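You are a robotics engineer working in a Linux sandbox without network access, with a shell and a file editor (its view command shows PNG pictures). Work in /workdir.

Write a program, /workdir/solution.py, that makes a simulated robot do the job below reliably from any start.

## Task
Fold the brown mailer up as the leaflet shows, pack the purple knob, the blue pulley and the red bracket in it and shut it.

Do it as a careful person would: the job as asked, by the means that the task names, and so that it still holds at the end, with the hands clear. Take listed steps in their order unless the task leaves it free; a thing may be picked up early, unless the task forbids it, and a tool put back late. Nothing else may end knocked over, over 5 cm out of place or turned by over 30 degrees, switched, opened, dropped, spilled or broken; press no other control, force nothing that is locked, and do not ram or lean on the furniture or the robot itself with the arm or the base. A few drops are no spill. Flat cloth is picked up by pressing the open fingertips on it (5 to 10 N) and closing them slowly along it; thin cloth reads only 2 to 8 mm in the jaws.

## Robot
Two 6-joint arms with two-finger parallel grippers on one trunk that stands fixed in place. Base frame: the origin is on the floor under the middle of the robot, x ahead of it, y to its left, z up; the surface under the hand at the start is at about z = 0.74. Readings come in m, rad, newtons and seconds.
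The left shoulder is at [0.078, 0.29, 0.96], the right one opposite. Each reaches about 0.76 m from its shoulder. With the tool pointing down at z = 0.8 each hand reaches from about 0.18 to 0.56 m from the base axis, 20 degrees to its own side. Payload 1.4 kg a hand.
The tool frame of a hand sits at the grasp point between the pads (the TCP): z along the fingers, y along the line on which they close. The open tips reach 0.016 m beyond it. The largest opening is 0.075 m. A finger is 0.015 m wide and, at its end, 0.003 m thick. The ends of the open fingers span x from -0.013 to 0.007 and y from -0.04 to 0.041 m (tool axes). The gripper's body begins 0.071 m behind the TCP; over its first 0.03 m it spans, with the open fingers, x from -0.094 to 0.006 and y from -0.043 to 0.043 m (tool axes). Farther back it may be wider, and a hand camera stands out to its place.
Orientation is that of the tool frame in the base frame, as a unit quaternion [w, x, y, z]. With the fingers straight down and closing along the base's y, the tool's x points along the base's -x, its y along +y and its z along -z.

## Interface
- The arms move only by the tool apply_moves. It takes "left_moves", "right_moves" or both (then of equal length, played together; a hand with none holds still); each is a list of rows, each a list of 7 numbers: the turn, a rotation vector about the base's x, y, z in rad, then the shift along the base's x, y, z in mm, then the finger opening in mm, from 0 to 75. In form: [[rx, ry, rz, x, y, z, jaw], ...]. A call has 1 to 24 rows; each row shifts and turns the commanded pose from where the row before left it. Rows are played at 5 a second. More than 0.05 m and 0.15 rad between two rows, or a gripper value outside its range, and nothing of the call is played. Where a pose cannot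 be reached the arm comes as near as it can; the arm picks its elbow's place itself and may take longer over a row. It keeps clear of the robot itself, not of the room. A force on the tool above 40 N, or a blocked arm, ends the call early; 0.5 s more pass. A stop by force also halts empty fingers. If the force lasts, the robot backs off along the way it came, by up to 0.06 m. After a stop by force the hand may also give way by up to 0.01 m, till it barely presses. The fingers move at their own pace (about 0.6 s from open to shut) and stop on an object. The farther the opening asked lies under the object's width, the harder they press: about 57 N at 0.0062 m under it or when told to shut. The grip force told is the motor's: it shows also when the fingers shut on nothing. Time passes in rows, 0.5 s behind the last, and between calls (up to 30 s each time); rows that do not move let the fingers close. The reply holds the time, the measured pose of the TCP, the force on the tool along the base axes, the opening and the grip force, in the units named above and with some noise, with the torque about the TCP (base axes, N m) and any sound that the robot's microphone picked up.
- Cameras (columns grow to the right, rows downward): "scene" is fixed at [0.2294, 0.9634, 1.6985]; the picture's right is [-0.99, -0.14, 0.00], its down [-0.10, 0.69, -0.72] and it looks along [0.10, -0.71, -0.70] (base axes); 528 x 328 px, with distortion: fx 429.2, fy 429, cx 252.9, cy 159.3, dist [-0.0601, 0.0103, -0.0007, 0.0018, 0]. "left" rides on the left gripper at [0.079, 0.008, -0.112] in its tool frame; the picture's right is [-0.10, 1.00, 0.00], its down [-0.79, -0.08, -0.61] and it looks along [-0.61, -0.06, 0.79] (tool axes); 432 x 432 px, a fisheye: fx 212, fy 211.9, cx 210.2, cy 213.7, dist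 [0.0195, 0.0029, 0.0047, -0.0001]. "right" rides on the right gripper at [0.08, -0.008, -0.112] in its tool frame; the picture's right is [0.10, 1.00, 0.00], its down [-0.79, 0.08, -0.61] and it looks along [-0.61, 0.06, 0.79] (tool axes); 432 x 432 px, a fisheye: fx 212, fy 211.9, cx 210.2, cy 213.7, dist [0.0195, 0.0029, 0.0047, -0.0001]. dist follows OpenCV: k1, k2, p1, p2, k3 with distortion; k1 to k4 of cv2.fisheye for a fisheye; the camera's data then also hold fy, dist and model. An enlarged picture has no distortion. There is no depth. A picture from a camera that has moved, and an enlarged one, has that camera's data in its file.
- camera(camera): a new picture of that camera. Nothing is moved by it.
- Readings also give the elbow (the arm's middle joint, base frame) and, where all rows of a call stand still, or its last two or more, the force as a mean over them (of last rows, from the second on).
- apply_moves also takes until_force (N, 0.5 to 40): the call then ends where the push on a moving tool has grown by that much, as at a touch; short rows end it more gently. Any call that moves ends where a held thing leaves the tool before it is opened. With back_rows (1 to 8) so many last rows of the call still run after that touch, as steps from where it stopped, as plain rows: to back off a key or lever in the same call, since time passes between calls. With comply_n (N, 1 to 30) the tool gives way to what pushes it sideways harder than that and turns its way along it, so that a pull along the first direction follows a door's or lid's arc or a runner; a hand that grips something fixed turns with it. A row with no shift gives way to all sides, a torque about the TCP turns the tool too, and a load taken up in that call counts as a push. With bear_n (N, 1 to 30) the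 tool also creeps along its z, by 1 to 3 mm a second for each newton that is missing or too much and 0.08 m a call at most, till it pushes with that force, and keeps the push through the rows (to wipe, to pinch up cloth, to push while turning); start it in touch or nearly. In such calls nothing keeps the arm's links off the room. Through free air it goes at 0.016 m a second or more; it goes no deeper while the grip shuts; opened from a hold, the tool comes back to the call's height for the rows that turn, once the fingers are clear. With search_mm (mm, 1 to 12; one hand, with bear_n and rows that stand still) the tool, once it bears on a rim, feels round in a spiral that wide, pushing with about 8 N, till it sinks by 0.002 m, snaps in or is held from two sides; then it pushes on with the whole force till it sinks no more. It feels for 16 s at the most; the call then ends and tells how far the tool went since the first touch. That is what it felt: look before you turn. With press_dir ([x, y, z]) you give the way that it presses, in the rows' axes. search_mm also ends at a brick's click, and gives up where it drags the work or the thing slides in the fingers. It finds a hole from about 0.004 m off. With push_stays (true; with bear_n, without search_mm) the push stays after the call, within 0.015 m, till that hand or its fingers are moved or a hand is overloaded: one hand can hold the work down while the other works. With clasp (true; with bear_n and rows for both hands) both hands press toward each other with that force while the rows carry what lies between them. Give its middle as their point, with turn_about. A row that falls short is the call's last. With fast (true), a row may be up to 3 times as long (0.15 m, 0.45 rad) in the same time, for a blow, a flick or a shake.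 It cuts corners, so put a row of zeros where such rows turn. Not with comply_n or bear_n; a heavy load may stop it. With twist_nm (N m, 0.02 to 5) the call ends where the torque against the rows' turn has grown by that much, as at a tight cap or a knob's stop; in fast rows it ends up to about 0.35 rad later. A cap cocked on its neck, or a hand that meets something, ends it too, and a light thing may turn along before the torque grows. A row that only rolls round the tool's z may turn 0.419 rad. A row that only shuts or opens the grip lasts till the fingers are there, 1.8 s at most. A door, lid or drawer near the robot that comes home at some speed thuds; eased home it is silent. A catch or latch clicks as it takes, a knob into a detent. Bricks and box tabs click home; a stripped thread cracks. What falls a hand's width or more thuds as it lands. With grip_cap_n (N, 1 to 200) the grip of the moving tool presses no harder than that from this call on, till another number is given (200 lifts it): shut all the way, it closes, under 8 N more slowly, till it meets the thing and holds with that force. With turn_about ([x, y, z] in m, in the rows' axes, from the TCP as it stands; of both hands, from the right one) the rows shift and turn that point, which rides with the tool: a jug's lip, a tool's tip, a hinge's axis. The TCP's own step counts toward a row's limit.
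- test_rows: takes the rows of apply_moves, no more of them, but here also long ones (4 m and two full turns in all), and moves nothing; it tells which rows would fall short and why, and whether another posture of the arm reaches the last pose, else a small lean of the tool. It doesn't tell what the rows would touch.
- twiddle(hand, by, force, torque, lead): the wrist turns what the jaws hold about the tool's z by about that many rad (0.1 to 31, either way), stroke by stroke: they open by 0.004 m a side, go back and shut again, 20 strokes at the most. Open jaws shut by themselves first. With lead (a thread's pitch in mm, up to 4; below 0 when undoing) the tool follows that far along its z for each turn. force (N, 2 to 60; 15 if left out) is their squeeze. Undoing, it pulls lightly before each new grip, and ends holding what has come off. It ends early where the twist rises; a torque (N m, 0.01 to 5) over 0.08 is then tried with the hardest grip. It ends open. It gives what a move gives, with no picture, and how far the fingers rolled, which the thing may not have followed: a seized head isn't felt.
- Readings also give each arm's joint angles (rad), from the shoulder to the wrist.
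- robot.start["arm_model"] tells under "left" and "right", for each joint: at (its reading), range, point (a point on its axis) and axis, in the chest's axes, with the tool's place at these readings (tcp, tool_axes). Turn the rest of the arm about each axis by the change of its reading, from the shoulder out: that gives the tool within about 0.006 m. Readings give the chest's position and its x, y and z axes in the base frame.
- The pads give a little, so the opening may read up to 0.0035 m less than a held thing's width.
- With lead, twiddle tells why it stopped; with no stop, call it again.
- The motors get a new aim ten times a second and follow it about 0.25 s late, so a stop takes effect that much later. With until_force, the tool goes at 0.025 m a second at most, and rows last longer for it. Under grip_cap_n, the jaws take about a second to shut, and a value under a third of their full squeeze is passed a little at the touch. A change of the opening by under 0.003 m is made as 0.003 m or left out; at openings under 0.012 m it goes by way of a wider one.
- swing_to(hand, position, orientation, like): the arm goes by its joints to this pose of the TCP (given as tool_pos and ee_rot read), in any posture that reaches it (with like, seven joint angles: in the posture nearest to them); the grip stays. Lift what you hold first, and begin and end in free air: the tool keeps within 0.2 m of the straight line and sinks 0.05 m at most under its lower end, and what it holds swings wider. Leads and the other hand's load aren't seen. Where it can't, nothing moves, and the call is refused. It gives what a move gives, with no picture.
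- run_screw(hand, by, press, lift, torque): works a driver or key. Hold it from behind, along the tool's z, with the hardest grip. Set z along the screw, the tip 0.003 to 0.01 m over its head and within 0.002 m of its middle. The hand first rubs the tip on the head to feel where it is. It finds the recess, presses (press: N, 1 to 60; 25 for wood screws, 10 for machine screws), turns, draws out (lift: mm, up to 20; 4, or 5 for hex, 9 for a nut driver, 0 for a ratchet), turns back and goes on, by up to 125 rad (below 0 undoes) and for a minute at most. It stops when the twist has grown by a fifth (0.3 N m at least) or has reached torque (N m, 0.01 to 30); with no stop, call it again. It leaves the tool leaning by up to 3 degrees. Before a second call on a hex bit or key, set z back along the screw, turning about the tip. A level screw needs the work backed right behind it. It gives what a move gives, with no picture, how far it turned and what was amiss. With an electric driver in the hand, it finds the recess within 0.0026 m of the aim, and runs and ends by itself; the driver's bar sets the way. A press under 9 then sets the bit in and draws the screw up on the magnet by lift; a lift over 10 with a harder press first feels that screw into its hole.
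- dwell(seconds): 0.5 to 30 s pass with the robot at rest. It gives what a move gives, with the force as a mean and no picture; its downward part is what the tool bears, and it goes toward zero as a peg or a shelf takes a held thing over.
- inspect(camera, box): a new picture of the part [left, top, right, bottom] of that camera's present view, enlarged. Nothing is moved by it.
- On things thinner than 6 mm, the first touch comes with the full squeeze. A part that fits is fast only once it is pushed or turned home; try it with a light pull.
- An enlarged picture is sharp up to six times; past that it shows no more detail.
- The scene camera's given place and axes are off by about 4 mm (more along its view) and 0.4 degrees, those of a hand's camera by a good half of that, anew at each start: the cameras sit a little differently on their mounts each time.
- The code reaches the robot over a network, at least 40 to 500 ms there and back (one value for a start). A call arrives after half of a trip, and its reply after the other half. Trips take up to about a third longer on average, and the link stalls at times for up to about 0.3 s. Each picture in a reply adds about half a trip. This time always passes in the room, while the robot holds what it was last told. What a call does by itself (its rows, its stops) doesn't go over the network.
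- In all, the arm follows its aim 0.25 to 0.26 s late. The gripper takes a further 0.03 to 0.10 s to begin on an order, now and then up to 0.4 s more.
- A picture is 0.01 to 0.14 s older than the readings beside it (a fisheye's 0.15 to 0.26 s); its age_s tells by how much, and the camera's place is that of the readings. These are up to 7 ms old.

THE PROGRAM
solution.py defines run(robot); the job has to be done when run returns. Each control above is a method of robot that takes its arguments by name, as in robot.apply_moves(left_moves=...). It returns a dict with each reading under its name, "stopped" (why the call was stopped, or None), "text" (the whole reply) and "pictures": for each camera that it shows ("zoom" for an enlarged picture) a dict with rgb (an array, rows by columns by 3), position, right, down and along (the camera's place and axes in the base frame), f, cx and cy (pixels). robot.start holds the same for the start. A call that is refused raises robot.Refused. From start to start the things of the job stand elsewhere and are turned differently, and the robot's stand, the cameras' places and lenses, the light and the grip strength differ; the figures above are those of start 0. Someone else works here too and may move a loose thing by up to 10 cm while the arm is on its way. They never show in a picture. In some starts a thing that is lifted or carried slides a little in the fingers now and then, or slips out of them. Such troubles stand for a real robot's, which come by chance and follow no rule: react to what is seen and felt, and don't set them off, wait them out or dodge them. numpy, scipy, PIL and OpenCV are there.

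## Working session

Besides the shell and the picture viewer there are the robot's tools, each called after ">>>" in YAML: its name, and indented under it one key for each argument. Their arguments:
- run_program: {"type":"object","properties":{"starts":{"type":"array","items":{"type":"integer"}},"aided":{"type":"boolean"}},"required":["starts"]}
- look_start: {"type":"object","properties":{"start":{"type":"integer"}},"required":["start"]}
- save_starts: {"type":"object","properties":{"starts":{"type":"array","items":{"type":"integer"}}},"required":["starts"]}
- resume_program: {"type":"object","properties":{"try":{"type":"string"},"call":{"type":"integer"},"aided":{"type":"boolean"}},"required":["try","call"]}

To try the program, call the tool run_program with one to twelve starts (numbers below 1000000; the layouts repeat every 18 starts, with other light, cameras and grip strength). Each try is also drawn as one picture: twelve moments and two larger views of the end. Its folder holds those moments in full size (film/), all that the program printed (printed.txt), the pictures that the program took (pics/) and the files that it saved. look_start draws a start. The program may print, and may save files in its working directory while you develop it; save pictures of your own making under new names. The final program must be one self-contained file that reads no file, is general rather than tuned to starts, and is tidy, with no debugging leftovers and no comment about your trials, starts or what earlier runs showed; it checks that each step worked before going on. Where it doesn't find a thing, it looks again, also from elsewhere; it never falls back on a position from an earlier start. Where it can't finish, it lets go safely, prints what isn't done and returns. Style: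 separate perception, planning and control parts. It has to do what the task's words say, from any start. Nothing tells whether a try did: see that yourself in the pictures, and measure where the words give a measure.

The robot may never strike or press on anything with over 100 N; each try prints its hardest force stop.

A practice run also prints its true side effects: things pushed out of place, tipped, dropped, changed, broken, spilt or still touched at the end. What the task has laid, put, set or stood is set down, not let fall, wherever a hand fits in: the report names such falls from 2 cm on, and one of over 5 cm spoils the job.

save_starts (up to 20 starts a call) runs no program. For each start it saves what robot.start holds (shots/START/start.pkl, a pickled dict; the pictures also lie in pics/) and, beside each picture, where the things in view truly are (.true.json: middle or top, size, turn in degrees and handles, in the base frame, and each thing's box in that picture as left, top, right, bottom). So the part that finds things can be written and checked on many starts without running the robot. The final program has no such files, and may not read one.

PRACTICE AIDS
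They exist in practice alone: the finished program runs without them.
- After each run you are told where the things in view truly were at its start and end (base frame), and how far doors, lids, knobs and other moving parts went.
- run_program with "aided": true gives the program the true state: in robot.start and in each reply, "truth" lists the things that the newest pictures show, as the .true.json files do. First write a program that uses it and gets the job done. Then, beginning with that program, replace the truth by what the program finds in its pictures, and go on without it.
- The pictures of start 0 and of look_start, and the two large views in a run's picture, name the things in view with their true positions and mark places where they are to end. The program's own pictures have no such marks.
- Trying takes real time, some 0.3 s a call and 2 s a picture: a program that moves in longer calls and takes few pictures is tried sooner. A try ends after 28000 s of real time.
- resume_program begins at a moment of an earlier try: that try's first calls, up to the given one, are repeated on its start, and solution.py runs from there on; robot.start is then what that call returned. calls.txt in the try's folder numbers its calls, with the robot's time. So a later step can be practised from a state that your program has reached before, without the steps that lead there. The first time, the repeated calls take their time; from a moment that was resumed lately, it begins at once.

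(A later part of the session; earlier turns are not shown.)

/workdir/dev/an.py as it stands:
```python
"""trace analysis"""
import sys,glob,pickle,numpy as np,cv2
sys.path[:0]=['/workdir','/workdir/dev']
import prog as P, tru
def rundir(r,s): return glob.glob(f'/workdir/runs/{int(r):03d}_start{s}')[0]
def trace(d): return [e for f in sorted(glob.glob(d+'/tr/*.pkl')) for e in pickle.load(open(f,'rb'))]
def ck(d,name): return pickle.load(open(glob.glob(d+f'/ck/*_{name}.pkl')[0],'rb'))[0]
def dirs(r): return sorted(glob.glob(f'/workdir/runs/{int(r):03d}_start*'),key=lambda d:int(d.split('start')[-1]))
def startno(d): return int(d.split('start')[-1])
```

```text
truly, at the end (base frame, m): brown mailer middle [0.327, 0.101, 0.741], turned -98.0 degrees; purple knob middle [0.488, 0.296, 0.75], turned -76.0 degrees; brown mailer inside top [0.331, 0.101, 0.743], turned -98.0 degrees; blue pulley middle [0.379, -0.214, 0.75], turned 84.0 degrees; red bracket middle [0.459, -0.208, 0.75], turned 30.0 degrees; brown mailer left inner wall middle [0.354, 0.291, 0.741], turned to 0.0 degrees (shut 90.0, open 0.0); brown mailer left wall top middle [0.35, 0.26, 0.741], turned to 0.0 degrees (shut 90.0, open 0.0); brown mailer right back ear middle [0.397, -0.032, 0.741], turned to 0.0 degrees (shut 90.0, open 0.0); brown mailer left outer wall middle [0.345, 0.228, 0.741], turned to 0.0 degrees (shut 90.0, open 0.0); brown mailer right wall top middle [0.303, -0.057, 0.741], turned to 0.0 degrees (shut 90.0, open 0.0); brown mailer right inner wall middle [0.299, -0.088, 0.741], turned to 0.0 degrees (shut 90.0, open 0.0); brown mailer right outer wall middle [0.308, -0.025, 0.741], turned to 0.0 degrees (shut 90.0, open 0.0); brown mailer left back ear middle [0.433, 0.209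, 0.741], turned to 0.0 degrees (shut 90.0, open 0.0); brown mailer right lid wing middle [0.49, -0.032, 0.741], turned to 0.0 degrees (shut 90.0, open 0.0); brown mailer left front ear middle [0.256, 0.235, 0.741], turned to -0.0 degrees (shut 90.0, open 0.0); red hex driver middle [0.535, 0.434, 0.818], turned -90.0 degrees
truly, parts that move: brown mailer left front ear turns from 90 (shut) to 0 (open) degrees: -0 at the start, -0 to -0 on the way, -0 at the end; brown mailer front wall turns from 90 (shut) to 0 (open) degrees: 0 at the start, 0 to 0 on the way, 0 at the end; brown mailer left outer wall turns from 90 (shut) to 0 (open) degrees: 0 at the start, 0 to 0 on the way, 0 at the end; brown mailer left wall top turns from 90 (shut) to 0 (open) degrees: 0 at the start, 0 to 0 on the way, 0 at the end; brown mailer left inner wall turns from 90 (shut) to 0 (open) degrees: 0 at the start, 0 to 0 on the way, 0 at the end; brown mailer right back ear turns from 90 (shut) to 0 (open) degrees: 0 at the start, 0 to 0 on the way, 0 at the end; brown mailer right wall top turns from 90 (shut) to 0 (open) degrees: 0 at the start, 0 to 0 on the way, 0 at the end; brown mailer right outer wall turns from 90 (shut) to 0 (open) degrees: 0 at the start, 0 to 0 on the way, 0 at the end
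While finding the mailer and the parts: the right arm cannot reach its aim
While finding the mailer and the parts: the right arm cannot reach its aim
While finding the mailer and the parts: the right arm cannot reach its aim
While finding the mailer and the parts: the right arm cannot reach its aim
Not done: finding the mailer and the parts; making room; folding the back wall; folding the front wall; folding the first side; folding the second side; packing the parts; shutting the lid
t 91.5 calls 72 cpu 8

start 898035: the program ran to its end; ended at 899 s after 606 calls; force stops 1, the hardest at 40 N; side effects: gb crank was pushed out of place; picture: runs/073_start898035/film.png
truly, at the start (base frame, m): brown mailer middle [0.252, 0.252, 0.741], turned -72.0 degrees; purple knob middle [0.203, 0.532, 0.75], turned 65.0 degrees; brown mailer inside top [0.256, 0.253, 0.743], turned -72.0 degrees; blue pulley middle [0.42, 0.09, 0.75], turned 65.0 degrees; red bracket middle [0.35, -0.079, 0.75], turned 15.0 degrees; brown mailer right inner wall middle [0.31, 0.069, 0.741], turned to 0.0 degrees (shut 90.0, open 0.0); brown mailer right wall top middle [0.301, 0.1, 0.741], turned to 0.0 degrees (shut 90.0, open 0.0); brown mailer right front ear middle [0.204, 0.108, 0.741], turned to -0.0 degrees (shut 90.0, open 0.0); brown mailer right outer wall middle [0.291, 0.13, 0.741], turned to 0.0 degrees (shut 90.0, open 0.0); brown mailer left back ear middle [0.3, 0.396, 0.741], turned to 0.0 degrees (shut 90.0, open 0.0); brown mailer left outer wall middle [0.213, 0.373, 0.741], turned to 0.0 degrees (shut 90.0, open 0.0); brown mailer left wall top middle [0.203, 0.404, 0.741], turned to 0.0 degrees (shut 90.0, open 0.0); brown mailer right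 back ear middle [0.374, 0.163, 0.741], turned to 0.0 degrees (shut 90.0, open 0.0); brown mailer left inner wall middle [0.194, 0.435, 0.741], turned to 0.0 degrees (shut 90.0, open 0.0); brown mailer back wall middle [0.338, 0.279, 0.741], turned to -0.0 degrees (shut 90.0, open 0.0); brown mailer left lid wing middle [0.391, 0.41, 0.741], turned to 0.0 degrees (shut 90.0, open 0.0)
truly, at the end (base frame, m): brown mailer left wall top middle [0.369, 0.149, 0.8], turned to 80.7 degrees (shut 90.0, open 0.0); brown mailer right wall top middle [0.379, -0.041, 0.8], turned to 84.7 degrees (shut 90.0, open 0.0); brown mailer left lid wing middle [0.37, 0.141, 0.776], turned to 89.0 degrees (shut 90.0, open 0.0); brown mailer left inner wall middle [0.37, 0.145, 0.772], turned to 98.5 degrees (shut 90.0, open 0.0); brown mailer left outer wall middle [0.369, 0.152, 0.771], turned to 89.6 degrees (shut 90.0, open 0.0); brown mailer right lid wing middle [0.378, -0.033, 0.776], turned to 89.8 degrees (shut 90.0, open 0.0); brown mailer right outer wall middle [0.379, -0.044, 0.771], turned to 89.5 degrees (shut 90.0, open 0.0); brown mailer right inner wall middle [0.379, -0.037, 0.772], turned to 94.5 degrees (shut 90.0, open 0.0); brown mailer lid middle [0.375, 0.054, 0.797], turned to 90.9 degrees (shut 90.0, open 0.0); brown mailer front wall middle [0.312, 0.051, 0.77], turned to 89.2 degrees (shut 90.0, open 0.0); brown mailer back wall middle [0.435, 0.057, 0.771], turned to 91.2 degrees (shut 90.0, open 0.0); bearing plate middle [0.517, -0.146, 0.744], turned -37.0 degrees; crank middle [0.526, 0.008, 0.765], turned 79.0 degrees; spacer tube middle [0.571, -0.064, 0.763], turned -48.0 degrees; spool pinion middle [0.549, 0.06, 0.774], turned -46.0 degrees;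 crank gear middle [0.598, 0.01, 0.783], turned -46.0 degrees
truly, parts that move: brown mailer right inner wall turns from 90 (shut) to 0 (open) degrees: 0 at the start, 0 to 105.5 on the way, 94.5 at the end; brown mailer right wall top turns from 90 (shut) to 0 (open) degrees: 0 at the start, 0 to 98.2 on the way, 84.7 at the end; brown mailer right front ear turns from 90 (shut) to 0 (open) degrees: -0 at the start, -0 to 162.7 on the way, 89.5 at the end; brown mailer right outer wall turns from 90 (shut) to 0 (open) degrees: 0 at the start, 0 to 90.4 on the way, 89.5 at the end; brown mailer left back ear turns from 90 (shut) to 0 (open) degrees: 0 at the start, -48.5 to 165.7 on the way, 89.6 at the end; brown mailer left outer wall turns from 90 (shut) to 0 (open) degrees: 0 at the start, 0 to 90.4 on the way, 89.6 at the end; brown mailer left wall top turns from 90 (shut) to 0 (open) degrees: 0 at the start, 0 to 98.6 on the way, 80.7 at the end; brown mailer right back ear turns from 90 (shut) to 0 (open) degrees: 0 at the start, -83.2 to 161.2 on the way, 89.6 at the end
While folding the back wall: stopped in row 8 (right hand): the force on the tool passed its limit at 40 N (the readings are from after the stop); the commanded pose is now the measured one
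While folding the back wall: an arm would meet the robot or the other arm
While folding the first side: the right ears do not stay in
t 899.1 calls 606 cpu 53

start 530601: the program ran to its end; ended at 378 s after 270 calls; force stops 0; side effects: none; picture: runs/073_start530601/film.png
truly, at the start (base frame, m): brown mailer middle [0.252, 0.252, 0.741], turned -72.0 degrees; purple knob middle [0.203, 0.532, 0.75], turned 65.0 degrees; brown mailer inside top [0.256, 0.253, 0.743], turned -72.0 degrees; blue pulley middle [0.42, 0.09, 0.75], turned 65.0 degrees; red bracket middle [0.35, -0.079, 0.75], turned 15.0 degrees; brown mailer right inner wall middle [0.31, 0.069, 0.741], turned to 0.0 degrees (shut 90.0, open 0.0); brown mailer right wall top middle [0.301, 0.1, 0.741], turned to 0.0 degrees (shut 90.0, open 0.0); brown mailer back wall middle [0.338, 0.279, 0.741], turned to -0.0 degrees (shut 90.0, open 0.0); brown mailer right outer wall middle [0.291, 0.13, 0.741], turned to 0.0 degrees (shut 90.0, open 0.0); brown mailer right front ear middle [0.204, 0.108, 0.741], turned to -0.0 degrees (shut 90.0, open 0.0); brown mailer left outer wall middle [0.213, 0.373, 0.741], turned to 0.0 degrees (shut 90.0, open 0.0); brown mailer left back ear middle [0.3, 0.396, 0.741], turned to 0.0 degrees (shut 90.0, open 0.0); brown mailer front wall middle [0.166, 0.224, 0.741], turned to 0.0 degrees (shut 90.0, open 0.0); brown mailer left wall top middle [0.203, 0.404, 0.741], turned to 0.0 degrees (shut 90.0, open 0.0); brown mailer left front ear middle [0.13, 0.341, 0.741], turned to -0.0 degrees (shut 90.0, open 0.0); brown mailer lid middle [0.423, 0.306, 0.741], turned to -0.0 degrees (shut 90.0, open 0.0)
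truly, at the end (base frame, m): brown mailer middle [0.343, 0.18, 0.741], turned -85.0 degrees; purple knob middle [0.599, 0.297, 0.75], turned 84.0 degrees; brown mailer inside top [0.347, 0.181, 0.743], turned -85.0 degrees; blue pulley middle [0.639, 0.236, 0.75], turned 45.0 degrees; brown mailer left lid wing middle [0.394, 0.294, 0.861], turned to 0.2 degrees (shut 90.0, open 0.0); brown mailer tuck flap middle [0.403, 0.186, 0.945], turned to 0.0 degrees (shut 90.0, open 0.0); brown mailer right lid wing middle [0.411, 0.078, 0.861], turned to 9.0 degrees (shut 90.0, open 0.0); brown mailer lid middle [0.404, 0.186, 0.859], turned to 1.5 degrees (shut 90.0, open 0.0); brown mailer left back ear middle [0.401, 0.307, 0.769], turned to -16.1 degrees (shut 90.0, open 0.0); brown mailer right back ear middle [0.424, 0.066, 0.769], turned to -16.1 degrees (shut 90.0, open 0.0); brown mailer right outer wall middle [0.355, 0.053, 0.742], turned to 0.0 degrees (shut 90.0, open 0.0); brown mailer left outer wall middle [0.331, 0.307, 0.741], turned to -0.0 degrees (shut 90.0, open 0.0); brown mailer right wall top middle [0.358, 0.021, 0.742], turned to 0.0 degrees (shut 90.0, open 0.0); brown mailer left wall top middle [0.328, 0.339, 0.741], turned to 0.0 degrees (shut 90.0, open 0.0); brown mailer right front ear middle [0.266, 0.05, 0.742], turned to -0.0 degrees (shut 90.0, open 0.0); brown mailer left inner wall middle [0.325, 0.371, 0.742], turned to 0.0 degrees (shut 90.0, open 0.0)
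truly, parts that move: brown mailer right inner wall turns from 90 (shut) to 0 (open) degrees: 0 at the start, 0 to 0 on the way, -0 at the end; brown mailer right wall top turns from 90 (shut) to 0 (open) degrees: 0 at the start, 0 to 0 on the way, 0 at the end; brown mailer back wall turns from 90 (shut) to 0 (open) degrees: -0 at the start, -0 to 150.2 on the way, 121.9 at the end; brown mailer right outer wall turns from 90 (shut) to 0 (open) degrees: 0 at the start, 0 to 0.1 on the way, 0 at the end; brown mailer right front ear turns from 90 (shut) to 0 (open) degrees: -0 at the start, -0 to -0 on the way, -0 at the end; brown mailer left outer wall turns from 90 (shut) to 0 (open) degrees: 0 at the start, 0 to 0.6 on the way, -0 at the end; brown mailer left back ear turns from 90 (shut) to 0 (open) degrees: 0 at the start, -35.7 to 0.2 on the way, -16.1 at the end; brown mailer front wall turns from 90 (shut) to 0 (open) degrees: 0 at the start, 0 to 1.2 on the way, 0.8 at the end
While folding the back wall: an arm would meet the robot or the other arm
While folding the back wall: an arm would meet the robot or the other arm
While folding the back wall: an arm would meet the robot or the other arm
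While folding the back wall: an arm would meet the robot or the other arm
Not done: folding the back wall; folding the front wall; folding the first side; folding the second side; packing the parts; shutting the lid
t 377.6 calls 270 cpu 40

start 557447: the program ran to its end; ended at 688 s after 484 calls; force stops 0; side effects: none; picture: runs/073_start557447/film.png
truly, at the start (base frame, m): brown mailer middle [0.279, -0.103, 0.741], turned -83.0 degrees; purple knob middle [0.529, 0.101, 0.75], turned -85.0 degrees; brown mailer inside top [0.283, -0.102, 0.743], turned -83.0 degrees; blue pulley middle [0.413, -0.35, 0.75], turned 91.0 degrees; red bracket middle [0.512, -0.269, 0.75], turned 156.0 degrees; brown mailer left outer wall middle [0.264, 0.024, 0.741], turned to 0.0 degrees (shut 90.0, open 0.0); brown mailer right wall top middle [0.297, -0.261, 0.741], turned to 0.0 degrees (shut 90.0, open 0.0); brown mailer right inner wall middle [0.301, -0.293, 0.741], turned to 0.0 degrees (shut 90.0, open 0.0); brown mailer left wall top middle [0.26, 0.056, 0.741], turned to 0.0 degrees (shut 90.0, open 0.0); brown mailer right outer wall middle [0.294, -0.229, 0.741], turned to 0.0 degrees (shut 90.0, open 0.0); brown mailer left inner wall middle [0.256, 0.088, 0.741], turned to 0.0 degrees (shut 90.0, open 0.0); brown mailer left back ear middle [0.353, 0.029, 0.741], turned to 0.0 degrees (shut 90.0, open 0.0); brown mailer right front ear middle [0.204, -0.234, 0.741], turned to -0.0 degrees (shut 90.0, open 0.0); brown mailer left front ear middle [0.176, 0.008, 0.741], turned to -0.0 degrees (shut 90.0, open 0.0); brown mailer right back ear middle [0.382, -0.214, 0.741], turned to 0.0 degrees (shut 90.0, open 0.0); brown mailer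 back wall middle [0.369, -0.092, 0.741], turned to -0.0 degrees (shut 90.0, open 0.0)
truly, at the end (base frame, m): brown mailer left wall top middle [0.363, 0.026, 0.8], turned to 80.5 degrees (shut 90.0, open 0.0); brown mailer right wall top middle [0.375, -0.164, 0.8], turned to 82.7 degrees (shut 90.0, open 0.0); brown mailer right lid wing middle [0.374, -0.154, 0.776], turned to 93.6 degrees (shut 90.0, open 0.0); brown mailer left lid wing middle [0.363, 0.017, 0.776], turned to 91.9 degrees (shut 90.0, open 0.0); brown mailer right outer wall middle [0.375, -0.167, 0.771], turned to 89.6 degrees (shut 90.0, open 0.0); brown mailer right inner wall middle [0.374, -0.16, 0.772], turned to 96.5 degrees (shut 90.0, open 0.0); brown mailer left inner wall middle [0.363, 0.022, 0.772], turned to 98.7 degrees (shut 90.0, open 0.0); brown mailer left outer wall middle [0.362, 0.03, 0.771], turned to 89.6 degrees (shut 90.0, open 0.0); brown mailer lid middle [0.369, -0.069, 0.797], turned to 90.9 degrees (shut 90.0, open 0.0); brown mailer front wall middle [0.307, -0.073, 0.77], turned to 89.1 degrees (shut 90.0, open 0.0); brown mailer tuck flap middle [0.31, -0.072, 0.769], turned to 88.7 degrees (shut 90.0, open 0.0); brown mailer back wall middle [0.429, -0.065, 0.771], turned to 91.3 degrees (shut 90.0, open 0.0); red hex driver middle [0.535, 0.284, 0.818], turned -90.0 degrees; crank middle [0.406, -0.46, 0.766], turned 90.0 degrees; spool pinion middle [0.476, -0.446, 0.774], turned -90.0 degrees; crank gear middle [0.476, -0.516, 0.783], turned -90.0 degrees
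truly, parts that move: brown mailer left outer wall turns from 90 (shut) to 0 (open) degrees: 0 at the start, 0 to 90.3 on the way, 89.6 at the end; brown mailer right wall top turns from 90 (shut) to 0 (open) degrees: 0 at the start, 0 to 98.3 on the way, 82.7 at the end; brown mailer right inner wall turns from 90 (shut) to 0 (open) degrees: 0 at the start, 0 to 108.2 on the way, 96.5 at the end; brown mailer left wall top turns from 90 (shut) to 0 (open) degrees: 0 at the start, 0 to 98.9 on the way, 80.5 at the end; brown mailer right outer wall turns from 90 (shut) to 0 (open) degrees: 0 at the start, 0 to 90.5 on the way, 89.6 at the end; brown mailer left inner wall turns from 90 (shut) to 0 (open) degrees: 0 at the start, 0 to 111.9 on the way, 98.7 at the end; brown mailer left back ear turns from 90 (shut) to 0 (open) degrees: 0 at the start, -30.4 to 166.7 on the way, 89.5 at the end; brown mailer right front ear turns from 90 (shut) to 0 (open) degrees: -0 at the start, -0 to 169.5 on the way, 89.5 at the end
t 687.6 calls 484 cpu 27

start 768998: the program ran to its end; ended at 676 s after 445 calls; force stops 0; side effects: none; picture: runs/073_start768998/film.png
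truly, at the start (base frame, m): brown mailer middle [0.334, -0.041, 0.741], turned -107.0 degrees; purple knob middle [0.512, 0.137, 0.75], turned -25.0 degrees; brown mailer inside top [0.337, -0.042, 0.743], turned -107.0 degrees; blue pulley middle [0.494, -0.355, 0.75], turned 173.0 degrees; red bracket middle [0.346, -0.38, 0.75], turned 149.0 degrees; brown mailer right inner wall middle [0.276, -0.224, 0.741], turned to 0.0 degrees (shut 90.0, open 0.0); brown mailer right wall top middle [0.286, -0.193, 0.741], turned to 0.0 degrees (shut 90.0, open 0.0); extruder cover middle [0.503, 0.495, 0.81], turned -90.0 degrees; gearwheel middle [0.503, 0.49, 0.802], turned -90.0 degrees; brown mailer right outer wall middle [0.296, -0.162, 0.741], turned to 0.0 degrees (shut 90.0, open 0.0); brown mailer right back ear middle [0.382, -0.184, 0.741], turned to 0.0 degrees (shut 90.0, open 0.0); red hex driver middle [0.535, 0.284, 0.818], turned -90.0 degrees; stripped gearwheel middle [0.521, 0.376, 0.763], turned -90.0 degrees; extruder body middle [0.503, 0.495, 0.776], turned -90.0 degrees; brown mailer right front ear middle [0.212, -0.131, 0.741], turned to -0.0 degrees (shut 90.0, open 0.0); tool stand middle [0.503, 0.33, 0.763], turned -90.0 degrees
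truly, at the end (base frame, m): brown mailer middle [0.471, -0.021, 0.742], turned -94.0 degrees; purple knob middle [0.608, 0.147, 0.75], turned -64.0 degrees; brown mailer inside top [0.475, -0.021, 0.743], turned -94.0 degrees; blue pulley middle [0.536, -0.39, 0.75], turned 93.0 degrees; red bracket middle [0.292, -0.39, 0.75], turned 119.0 degrees; brown mailer right front ear middle [0.407, -0.11, 0.78], turned to 92.2 degrees (shut 90.0, open 0.0); brown mailer left front ear middle [0.401, 0.107, 0.763], turned to -0.5 degrees (shut 90.0, open 0.0); brown mailer right inner wall middle [0.457, -0.208, 0.768], turned to 1.2 degrees (shut 90.0, open 0.0); brown mailer right wall top middle [0.459, -0.178, 0.758], turned to 1.2 degrees (shut 90.0, open 0.0); brown mailer right back ear middle [0.523, -0.119, 0.78], turned to 92.8 degrees (shut 90.0, open 0.0); red hex driver middle [0.535, 0.284, 0.818], turned -90.0 degrees; brown mailer right outer wall middle [0.461, -0.147, 0.749], turned to 15.5 degrees (shut 90.0, open 0.0); brown mailer right lid wing middle [0.598, -0.139, 0.835], turned to 13.9 degrees (shut 90.0, open 0.0); brown mailer left outer wall middle [0.48, 0.106, 0.742], turned to 0.3 degrees (shut 90.0, open 0.0); brown mailer left wall top middle [0.483, 0.138, 0.742], turned to 1.0 degrees (shut 90.0, open 0.0); brown mailer left inner wall middle [0.485, 0.17, 0.743], turned to 1.1 degrees (shut 90.0, open 0.0)
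truly, parts that move: brown mailer right inner wall turns from 90 (shut) to 0 (open) degrees: 0 at the start, -0.1 to 7.4 on the way, 1.2 at the end; brown mailer right wall top turns from 90 (shut) to 0 (open) degrees: 0 at the start, -0.1 to 8.4 on the way, 1.2 at the end; brown mailer right outer wall turns from 90 (shut) to 0 (open) degrees: 0 at the start, -0.1 to 38.8 on the way, 15.5 at the end; brown mailer right back ear turns from 90 (shut) to 0 (open) degrees: 0 at the start, -110.4 to 157.1 on the way, 92.8 at the end; brown mailer right front ear turns from 90 (shut) to 0 (open) degrees: -0 at the start, -0 to 171.9 on the way, 92.2 at the end; brown mailer left wall top turns from 90 (shut) to 0 (open) degrees: 0 at the start, 0 to 4 on the way, 1 at the end; brown mailer left inner wall turns from 90 (shut) to 0 (open) degrees: 0 at the start, 0 to 1.4 on the way, 1.1 at the end; brown mailer left outer wall turns from 90 (shut) to 0 (open) degrees: 0 at the start, 0 to 2.4 on the way, 0.3 at the end
While folding the front wall: the mailer is not to be made out
While folding the first side: the right ears do not stay in
While folding the first side: the right ears do not stay in
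While folding the first side: the back wall does not stay up
While folding the first side: the back wall does not stay up
Not done: folding the first side; folding the second side; packing the parts; shutting the lid
t 676.2 calls 445 cpu 60

start 448177: the program ran to its end; ended at 829 s after 479 calls; force stops 0; side effects: none; picture: runs/073_start448177/film.png
truly, at the start (base frame, m): brown mailer middle [0.369, -0.002, 0.741], turned -97.0 degrees; purple knob middle [0.638, 0.151, 0.75], turned -125.0 degrees; brown mailer inside top [0.373, -0.003, 0.743], turned -97.0 degrees; blue pulley middle [0.572, -0.274, 0.75], turned 41.0 degrees; red bracket middle [0.464, -0.272, 0.75], turned 70.0 degrees; brown mailer left front ear middle [0.296, 0.13, 0.741], turned to -0.0 degrees (shut 90.0, open 0.0); brown mailer left outer wall middle [0.385, 0.124, 0.741], turned to 0.0 degrees (shut 90.0, open 0.0); brown mailer left wall top middle [0.389, 0.157, 0.741], turned to 0.0 degrees (shut 90.0, open 0.0); brown mailer left inner wall middle [0.393, 0.188, 0.741], turned to 0.0 degrees (shut 90.0, open 0.0); brown mailer front wall middle [0.28, 0.009, 0.741], turned to 0.0 degrees (shut 90.0, open 0.0); brown mailer left back ear middle [0.473, 0.108, 0.741], turned to 0.0 degrees (shut 90.0, open 0.0); brown mailer back wall middle [0.459, -0.013, 0.741], turned to -0.0 degrees (shut 90.0, open 0.0); bearing plate middle [0.37, -0.47, 0.744], turned -90.0 degrees; brown mailer right front ear middle [0.266, -0.113, 0.741], turned to -0.0 degrees (shut 90.0, open 0.0); brown mailer left lid wing middle [0.562, 0.083, 0.741], turned to 0.0 degrees (shut 90.0, open 0.0); brown mailer right outer wall middle [0.353, -0.129, 0.741],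 turned to 0.0 degrees (shut 90.0, open 0.0)
truly, at the end (base frame, m): brown mailer right wall top middle [0.356, -0.141, 0.8], turned to 80.6 degrees (shut 90.0, open 0.0); brown mailer left wall top middle [0.38, 0.048, 0.8], turned to 81.7 degrees (shut 90.0, open 0.0); brown mailer right lid wing middle [0.357, -0.134, 0.776], turned to 89.0 degrees (shut 90.0, open 0.0); brown mailer right outer wall middle [0.356, -0.145, 0.771], turned to 89.6 degrees (shut 90.0, open 0.0); brown mailer right inner wall middle [0.357, -0.138, 0.772], turned to 98.6 degrees (shut 90.0, open 0.0); brown mailer left lid wing middle [0.379, 0.038, 0.776], turned to 94.4 degrees (shut 90.0, open 0.0); brown mailer left inner wall middle [0.38, 0.044, 0.772], turned to 97.6 degrees (shut 90.0, open 0.0); brown mailer left outer wall middle [0.381, 0.051, 0.771], turned to 89.6 degrees (shut 90.0, open 0.0); brown mailer lid middle [0.369, -0.047, 0.797], turned to 90.8 degrees (shut 90.0, open 0.0); brown mailer front wall middle [0.307, -0.039, 0.77], turned to 89.4 degrees (shut 90.0, open 0.0); brown mailer tuck flap middle [0.31, -0.039, 0.77], turned to 88.7 degrees (shut 90.0, open 0.0); brown mailer back wall middle [0.429, -0.055, 0.771], turned to 91.1 degrees (shut 90.0, open 0.0); crank middle [0.459, -0.361, 0.766], turned 81.0 degrees; spool pinion middle [0.526, -0.346, 0.774], turned -90.0 degrees; spacer tube middle [0.456, -0.451, 0.763], turned -90.0 degrees; crank gear middle [0.526, -0.416, 0.783], turned -90.0 degrees
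truly, parts that move: brown mailer left front ear turns from 90 (shut) to 0 (open) degrees: -0 at the start, -0 to 171.8 on the way, 89.5 at the end; brown mailer left outer wall turns from 90 (shut) to 0 (open) degrees: 0 at the start, 0 to 90.4 on the way, 89.6 at the end; brown mailer left wall top turns from 90 (shut) to 0 (open) degrees: 0 at the start, 0 to 99.1 on the way, 81.7 at the end; brown mailer left inner wall turns from 90 (shut) to 0 (open) degrees: 0 at the start, 0 to 110.9 on the way, 97.6 at the end; brown mailer front wall turns from 90 (shut) to 0 (open) degrees: 0 at the start, 0 to 89.9 on the way, 89.4 at the end; brown mailer left back ear turns from 90 (shut) to 0 (open) degrees: 0 at the start, -31.8 to 151.9 on the way, 89.5 at the end; brown mailer back wall turns from 90 (shut) to 0 (open) degrees: -0 at the start, -0 to 149 on the way, 91.1 at the end; brown mailer right front ear turns from 90 (shut) to 0 (open) degrees: -0 at the start, -1.4 to 161.6 on the way, 89.5 at the end
t 827.8 calls 479 cpu 39

start 248038: the program ran to its end; ended at 728 s after 492 calls; force stops 0; side effects: none; picture: runs/073_start248038/film.png
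truly, at the start (base frame, m): brown mailer middle [0.286, 0.096, 0.741], turned -111.0 degrees; purple knob middle [0.506, 0.277, 0.75], turned 40.0 degrees; brown mailer inside top [0.289, 0.095, 0.743], turned -111.0 degrees; blue pulley middle [0.436, -0.224, 0.75], turned -147.0 degrees; red bracket middle [0.216, -0.187, 0.75], turned -112.0 degrees; brown mailer left outer wall middle [0.331, 0.216, 0.741], turned to 0.0 degrees (shut 90.0, open 0.0); brown mailer left back ear middle [0.412, 0.179, 0.741], turned to 0.0 degrees (shut 90.0, open 0.0); brown mailer left wall top middle [0.342, 0.246, 0.741], turned to 0.0 degrees (shut 90.0, open 0.0); brown mailer right back ear middle [0.326, -0.049, 0.741], turned to 0.0 degrees (shut 90.0, open 0.0); brown mailer right inner wall middle [0.218, -0.083, 0.741], turned to 0.0 degrees (shut 90.0, open 0.0); brown mailer left inner wall middle [0.353, 0.276, 0.741], turned to 0.0 degrees (shut 90.0, open 0.0); brown mailer right wall top middle [0.229, -0.053, 0.741], turned to 0.0 degrees (shut 90.0, open 0.0); brown mailer back wall middle [0.371, 0.064, 0.741], turned to -0.0 degrees (shut 90.0, open 0.0); brown mailer right lid wing middle [0.417, -0.069, 0.741], turned to 0.0 degrees (shut 90.0, open 0.0); brown mailer right outer wall middle [0.241, -0.023, 0.741], turned to 0.0 degrees (shut 90.0, open 0.0); brown mailer left front ear middle [0.245, 0.242, 0.741], turned to -0.0 degrees (shut 90.0, open 0.0)
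truly, at the end (base frame, m): brown mailer left wall top middle [0.382, 0.139, 0.8], turned to 81.0 degrees (shut 90.0, open 0.0); brown mailer right wall top middle [0.369, -0.051, 0.8], turned to 80.5 degrees (shut 90.0, open 0.0); brown mailer left lid wing middle [0.381, 0.129, 0.776], turned to 94.7 degrees (shut 90.0, open 0.0); brown mailer left inner wall middle [0.382, 0.135, 0.772], turned to 98.2 degrees (shut 90.0, open 0.0); brown mailer left outer wall middle [0.382, 0.142, 0.771], turned to 89.6 degrees (shut 90.0, open 0.0); brown mailer right lid wing middle [0.37, -0.044, 0.776], turned to 89.0 degrees (shut 90.0, open 0.0); brown mailer right outer wall middle [0.369, -0.055, 0.771], turned to 89.6 degrees (shut 90.0, open 0.0); brown mailer right inner wall middle [0.37, -0.048, 0.772], turned to 98.7 degrees (shut 90.0, open 0.0); brown mailer lid middle [0.376, 0.044, 0.797], turned to 91.0 degrees (shut 90.0, open 0.0); brown mailer front wall middle [0.314, 0.048, 0.77], turned to 89.2 degrees (shut 90.0, open 0.0); brown mailer back wall middle [0.437, 0.039, 0.771], turned to 91.2 degrees (shut 90.0, open 0.0); crank middle [0.356, -0.31, 0.766], turned 90.0 degrees; spool pinion middle [0.426, -0.296, 0.774], turned -90.0 degrees; red hex driver middle [0.485, 0.434, 0.818], turned -90.0 degrees; crank gear middle [0.426, -0.366, 0.783], turned -90.0 degrees; gear holder middle [0.393, -0.371, 0.747], turned -90.0 degrees
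truly, parts that move: brown mailer left outer wall turns from 90 (shut) to 0 (open) degrees: 0 at the start, 0 to 90.4 on the way, 89.6 at the end; brown mailer left back ear turns from 90 (shut) to 0 (open) degrees: 0 at the start, -39.2 to 156.1 on the way, 89.6 at the end; brown mailer left wall top turns from 90 (shut) to 0 (open) degrees: 0 at the start, 0 to 99 on the way, 81 at the end; brown mailer right back ear turns from 90 (shut) to 0 (open) degrees: 0 at the start, -39.2 to 163.6 on the way, 89.6 at the end; brown mailer right inner wall turns from 90 (shut) to 0 (open) degrees: 0 at the start, 0 to 111.2 on the way, 98.7 at the end; brown mailer left inner wall turns from 90 (shut) to 0 (open) degrees: 0 at the start, 0 to 110.6 on the way, 98.2 at the end; brown mailer right wall top turns from 90 (shut) to 0 (open) degrees: 0 at the start, 0 to 98.2 on the way, 80.5 at the end; brown mailer back wall turns from 90 (shut) to 0 (open) degrees: -0 at the start, -0 to 150.8 on the way, 91.2 at the end
t 727.9 calls 492 cpu 30
```

```bash
cd /workdir && ls runs | tail -15 && wc -l src/* && cat dev/pt.py | head -40
```

```text
068_start51
068_start52
068_start53
073_start139456
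073_start158851
073_start248038
073_start301257
073_start448177
073_start530601
073_start557447
073_start584798
073_start671817
073_start74798
073_start768998
073_start898035
   132 src/1_geometry.py
   269 src/2_models.py
   350 src/3_perception.py
   249 src/4_control.py
   383 src/5_planning.py
   197 src/6_bench.py
   715 src/7_steps.py
   105 src/9_job.py
  2400 total
"""print a trace: pt.py RUN START [from_call] [to_call] [creases,comma]"""
import sys,numpy as np
sys.path.insert(0,'/workdir/dev')
import an,tru; P=an.P
SHORT={'front':'F','back':'B','lid':'L','tuck':'T','wing':'w','wing_r':'wR','outer':'o','outer_r':'oR','top':'t','top_r':'tR','inner':'i','inner_r':'iR','front_ear':'fe','front_ear_r':'feR','back_ear':'be','back_ear_r':'beR'}
def truths(d,tr=None):
    """yield (entry, merged truth, true box)"""
    merged={}
    for e in (tr or an.trace(d)):
        tb=None
        if e.get('truth'):
            fresh={t['name']:t for t in e['truth']}; merged={**merged,**fresh}
            if e['kind']!='raw' and 'brown mailer' in merged:
                try: tb=tru.true_box(P,merged,fresh)
                except Exception as x: tb=None
        yield e,merged,tb
def show(d,a=0,b=9999,only=None):
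    last={}
    for e,m,tb in truths(d):
        if not a<=e['call']<=b: continue
        if e['kind']=='note': print('   #',e['call'],e['text'][:230]); continue
        if e['kind']=='raw': continue
        bel=P.Box(*e['box']); s=f"{e['call']} {e['t']:.0f}s {'LOOK ' if e['kind']=='look' else ''}{e['tag']}"
        if tb is not None:
            s+=f" T({tb.pose[0,3]:.0f},{tb.pose[1,3]:.0f},{P.heading(tb.pose):.0f}) d[{tru.fmt(tru.diff(P,tb,bel))}]"
            for k in SHORT:
                v=tb[k]
                if (only and SHORT[k] in only) or abs(v-last.get(k,0))>2.5 or (e['kind']=='look' and abs(v-bel[k])>5):
                    s+=f" {SHORT[k]}{v:.0f}"+(f"/{bel[k]:.0f}" if abs(v-bel[k])>3 else ''); last[k]=v
        if e['kind']=='look' and e['fit']: s+=f" fit {e['fit'][0]} {e['fit'][1]:.2f}"
        if e['kind']=='move':
            for n,h in e['hands'].items():
                if n in e['moved'] or h['hold']:
                    er=P.transform(h['tool'],[0,0,16])-P.transform(h['aim'],[0,0,16]); rot=np.degrees(np.linalg.norm(P.turn_between(h['tool'],h['aim'])))
                    s+=f" |{n[0].upper()} e{tru.fmt(bel.pose[:3,:3].T@er)} r{rot:.0f} w{h['width']:.1f}"
        print(s)
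if __name__=='__main__':
    A=sys.argv; show(an.rundir(A[1],A[2]),int(A[3]) if len(A)>3 else 0,int(A[4]) if len(A)>4 else 9999,A[5].split(',') if len(A)>5 else None)
```

```bash
cd /workdir && cat runs/073_start584798/printed.txt | head -40; cat runs/073_start584798/calls.txt | head -40
```

```text
While finding the mailer and the parts: the right arm cannot reach its aim
While finding the mailer and the parts: the right arm cannot reach its aim
While finding the mailer and the parts: the right arm cannot reach its aim
While finding the mailer and the parts: the right arm cannot reach its aim
Not done: finding the mailer and the parts; making room; folding the back wall; folding the front wall; folding the first side; folding the second side; packing the parts; shutting the lid
t 91.5 calls 72 cpu 8
1 0.2 s camera
2 1.3 s camera
3 2.0 s test_rows
4 5.0 s apply_moves
5 5.5 s test_rows
6 7.8 s apply_moves
7 8.1 s camera
8 8.8 s camera
9 9.6 s test_rows
10 13.7 s apply_moves
11 14.0 s camera
12 14.8 s camera
13 15.6 s test_rows
14 18.6 s apply_moves
15 19.0 s camera
16 19.8 s camera
17 20.6 s test_rows
18 22.6 s apply_moves
19 23.0 s camera
20 24.1 s camera
21 24.8 s test_rows
22 28.0 s apply_moves
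23 28.4 s test_rows
24 30.7 s apply_moves
25 31.1 s camera
26 31.8 s camera
27 32.5 s test_rows
28 36.6 s apply_moves
29 37.0 s camera
30 37.7 s camera
31 38.5 s test_rows
32 41.6 s apply_moves
33 42.0 s camera
34 42.7 s camera
35 43.5 s test_rows
36 45.6 s apply_moves
37 45.9 s camera
38 46.9 s camera
39 47.6 s test_rows
40 50.8 s apply_moves
```

```bash
cd /workdir && cat src/6_bench.py
```

```text
# ======================================================================================
# The bench: looking and moving with a belief of where things are
# ======================================================================================

LOOKOUT = viewing((-110, 260, 260), (20, 0, 80))
PAST_WING = viewing((-120, 50, 300), (30, 75, 90))
ONE_CARD = (1.3, 4.0)
DOUBLE_WALL = (6.5, 10.5)
A_PART = (12, 49)


class Bench:
    """The robot at its work, and what it believes of the mailer and the parts."""

    def __init__(self, robot):
        self.driver = Driver(robot)
        self.hands = self.driver.hands
        self.box = Box(on_table(325, 50))
        self.parts = {}
        self.mat = TableMap()
        self.unsure, self.settled, self.farthest = set(), set(), {}

    def other(self, hand):
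        return self.hands[hand.side > 0]

    def reach(self, hand):
        return Reach(hand, self.box.pose)

    def move(self, aims, wait=0, pose=None, grip=FULL_GRIP, **folds):
        """Moves the hands; the mailer is expected to take this pose and these folds."""
        self.unsure.update(folds)
        self.driver.move(aims, wait, grip)
        self.expect(pose, **folds)

    def expect(self, pose=None, **folds):
        self.box = Box(self.box.pose if pose is None else pose, {**self.box.folds, **folds})
        self.unsure.update(folds)
        self.farthest.update({crease: max(angle, self.farthest.get(crease, 0)) for crease, angle in folds.items()})

    def settle(self, **folds):
        """These creases are locked and need no more looking at."""
        self.expect(**folds)
        self.settled.update(folds)

    def confirm_hold(self, hand, thing, widths):
        if not widths[0] < hand.width < widths[1]:
            raise Setback(f"the {hand.name} hand missed the {thing}: it closed to {hand.width:.1f} mm")
        hand.hold = Hold(thing, hand.width, hand.tool()[2, 3] if thing in self.parts else None)

    def release(self, hand, jaw=30, distance=60):
        hand.hold = None
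        opened = hand.aim.eased().but(jaw=jaw)
        self.move({hand: [hand.aim.eased(), opened, opened, opened.backed_off(distance)]})

    def withdraw(self):
        """Lowers what the hands hold to the table, lets go and draws both hands back."""
        def drop(hand):
            if hand.hold is None:
                return 0
            if hand.hold.height:
                return hand.aim.pose[2, 3] - hand.hold.height
            return min(transform(self.box.pose, (u, 0, 0))[2] for u in (-BACK_U, BACK_U)) - TABLE

        lowered = {hand: Aim(shift(z=-max(0, drop(hand))) @ hand.aim.pose, hand.aim.jaw, step=10) for hand in self.hands}
        opened = {hand: aim.but(jaw=np.clip(hand.width + 12, 30, 75)) for hand, aim in lowered.items()}
        holders = [hand for hand in self.hands if hand.hold]
        for hand in holders:
            hand.hold = None
        for group in ([hand for hand in self.hands if hand not in holders], holders):
            if group:
                self.move({hand: [lowered[hand], opened[hand], opened[hand], opened[hand].backed_off(70)] for hand in group})

    def come_forward(self, hand):
        """A hand that is behind the raised lid goes round its wing."""
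        reach = Reach(hand, laid_flat(self.box.pose))
        u, v, z = reach.local(hand.aim.pose)[:3, 3]
        if u > 30 and self.box["back"] > 25:
            aside = reach.beside(hand.aim, (0, max(0, 270 - v), max(0, 150 - z)))
            self.move({hand: [aside, reach.beside(beside_box(hand, self.box.pose, aside.jaw), (0, 25, 45))]})

    def take_stock(self):
        """With no hand on it, the card may have sprung back by over a third, and slid."""
        loose = [crease for crease in self.farthest if crease not in self.settled]
        self.expect(**{crease: min(self.box[crease], 90) for crease in loose})
        sprung = self.box.folded(**{crease: min(self.box[crease], max(0.62 * (self.farthest[crease] - 11), 0)) for crease in loose})
        for hand in self.hands:
            self.come_forward(hand)
        self.look_out(self.hands, others=[sprung, sprung.placed(sprung.pose @ shift(x=22))])

    def look(self, hands, spread=ON_TABLE, others=()):
        """Takes pictures from where these hands are and fits the mailer to them, from the belief and from other guesses."""
        pictures = [self.driver.picture(hand) for hand in hands]
        guesses = [box.placed(laid_flat(box.pose)) if spread == ON_TABLE else box for box in (self.box, *others)]
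        held = {"front" for hand in self.hands if hand.hold and hand.hold.thing == "front wall"}
        creases = [crease for crease in PANELS if crease in self.box.folds and crease not in self.settled | held]
        sighting = max((refit_box(pictures, guess, spread, creases, [crease for crease in creases if crease in self.unsure])
                        for guess in guesses), key=merit_of)
        if not convincing(sighting):
            raise Setback("the mailer is not to be made out")
        self.box, self.unsure = sighting.box, set()
        if spread == ON_TABLE:
            self.box = self.box.placed(laid_flat(self.box.pose))

    def look_out(self, hands, view=LOOKOUT, others=()):
        """Looks at the mailer from above its sides."""
        self.move({hand: [Reach(hand, within_reach(self.box.pose)).pose(view, hand.aim.jaw, step=40)] for hand in hands}, wait=1)
        for hand in hands:
            if hand.astray or np.linalg.norm(hand.tip_error()) > 8:
                self.driver.restate(hand)
        self.look(hands, others=others)


class Survey:
    """Finds the flat mailer and the parts, and calibrates both arms on the mailer's outline."""

    # The TCP's place over the mailer and the tool's attitude.
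    VIEWS = (((20, 120, 120), (-10, 0, 25)), ((10, 135, 110), (-90, -10, 0)), ((30, 135, 130), (-60, -8, 44)),
             ((20, 110, 130), (-30, 8, 0)), ((50, 130, 135), (0, -25, 6)), ((20, 170, 160), (80, 0, 45)))
    FIRST_REACHES = (28, 24, 20, 16, 11, 7, 5, 3, 3)

    def __init__(self, bench):
        self.bench = bench
        self.pictures = []

    def calibrate(self):
        bench, driver = self.bench, self.bench.driver
        self.find_blank()
        x, y = bench.box.pose[:2, 3]
        centre = on_table(max(330, x + 30), np.clip(y, -60, 100))
        for hand in bench.hands:
            hand.arm.sightings.clear()
        self.pictures, misses = [], {}
        bench.move({hand: [Reach(hand, centre).pose(make_pose(TOOL_DOWN, (0, 170, 210)), 75, step=40)] for hand in bench.hands})
        for place, angles in self.VIEWS:
            bench.move({hand: [Reach(hand, centre).pose(make_pose(attitude(*angles), place), 75, step=40)] for hand in bench.hands},
                       wait=2)
            for hand in bench.hands:
                picture = driver.picture(hand)
                seen = self.sight_blank(picture, (60, 60, 16))
                if seen:
                    picture.pose = bench.box.pose @ inverse(seen.pose) @ picture.pose
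                    misses[hand] = hand.learn(picture.pose)
                    self.pictures.append(picture)
        for hand in bench.hands:
            if len(misses.get(hand, [])) > 4 and misses[hand].max() > 6:
                misses[hand] = hand.arm.forget_worst()
            if len(misses.get(hand, [])) < 4 or misses[hand].max() > 6:
                raise Setback("the pictures of the flat mailer disagree")
        for picture in self.pictures:
            bench.mat.mark_bare_mat(picture)
        for polygon in OUTLINE.polygons(bench.box):
            bench.mat.mark_hull(polygon, grow=1)

    def sight_blank(self, picture, spans):
        """The flat mailer where a hand's picture shows it, or None."""
        for searched in (False, True):
            guess = search_box([picture], self.bench.box, spans, (30, 30, 16)) if searched else self.bench.box
            sighting = fit_box([picture], guess, UNCALIBRATED, reaches=self.FIRST_REACHES)
            if sighting.hits >= 75 and sighting.agreement >= 0.72:
                return sighting.box
        return None

    def find_blank(self):
        """The scene camera places the mailer best, where a hand's camera bears it out."""
        bench, spans = self.bench, (150, 300, 48)
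        bench.box = Box(on_table(325, 50))
        scene = bench.driver.scene_picture()
        from_scene = fit_box([scene], search_box([scene], bench.box, spans, (30, 30, 16)), reaches=(12, 8, 5, 3, 3))
        from_hand = next(filter(None, (self.sight_blank(bench.driver.picture(hand), spans) for hand in bench.hands)), None)
        if convincing(from_scene) and (not from_hand or np.linalg.norm((from_hand.pose - from_scene.box.pose)[:3, 3]) < 70):
            bench.box = Box(laid_flat(from_scene.box.pose))
        elif from_hand:
            bench.box = Box(laid_flat(from_hand.pose))
        else:
            raise Setback("the flat mailer is not in sight")

    def find_parts(self):
        for part in PARTS:
            pose = find_part(self.pictures, part, SEVERAL_SIGHTINGS)
            self.bench.parts[part.name] = self.search_part(part) if pose is None else pose
            self.bench.mat.mark_hull(transform(self.bench.parts[part.name], part.hull), grow=2)

    def search_part(self, part):
        """Looks over the table from one place after another."""
        bench, pictures = self.bench, []
        for hand in bench.hands:
            bench.come_forward(hand)
        for x, y, yaw in ((330, 230, 0), (330, 330, 40), (300, 200, -50), (260, 330, 70)):
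            bench.move({hand: [Reach(hand, on_table(0, 0)).pose(make_pose(attitude(yaw), (x, y, 250)), 75, step=40)]
                        for hand in bench.hands})
            pictures += [bench.driver.picture(hand) for hand in bench.hands]
            pose = find_part(pictures, part, SEVERAL_SIGHTINGS)
            if pose is not None:
                return pose
        raise Setback(f"the {part.name} is not in sight")
```

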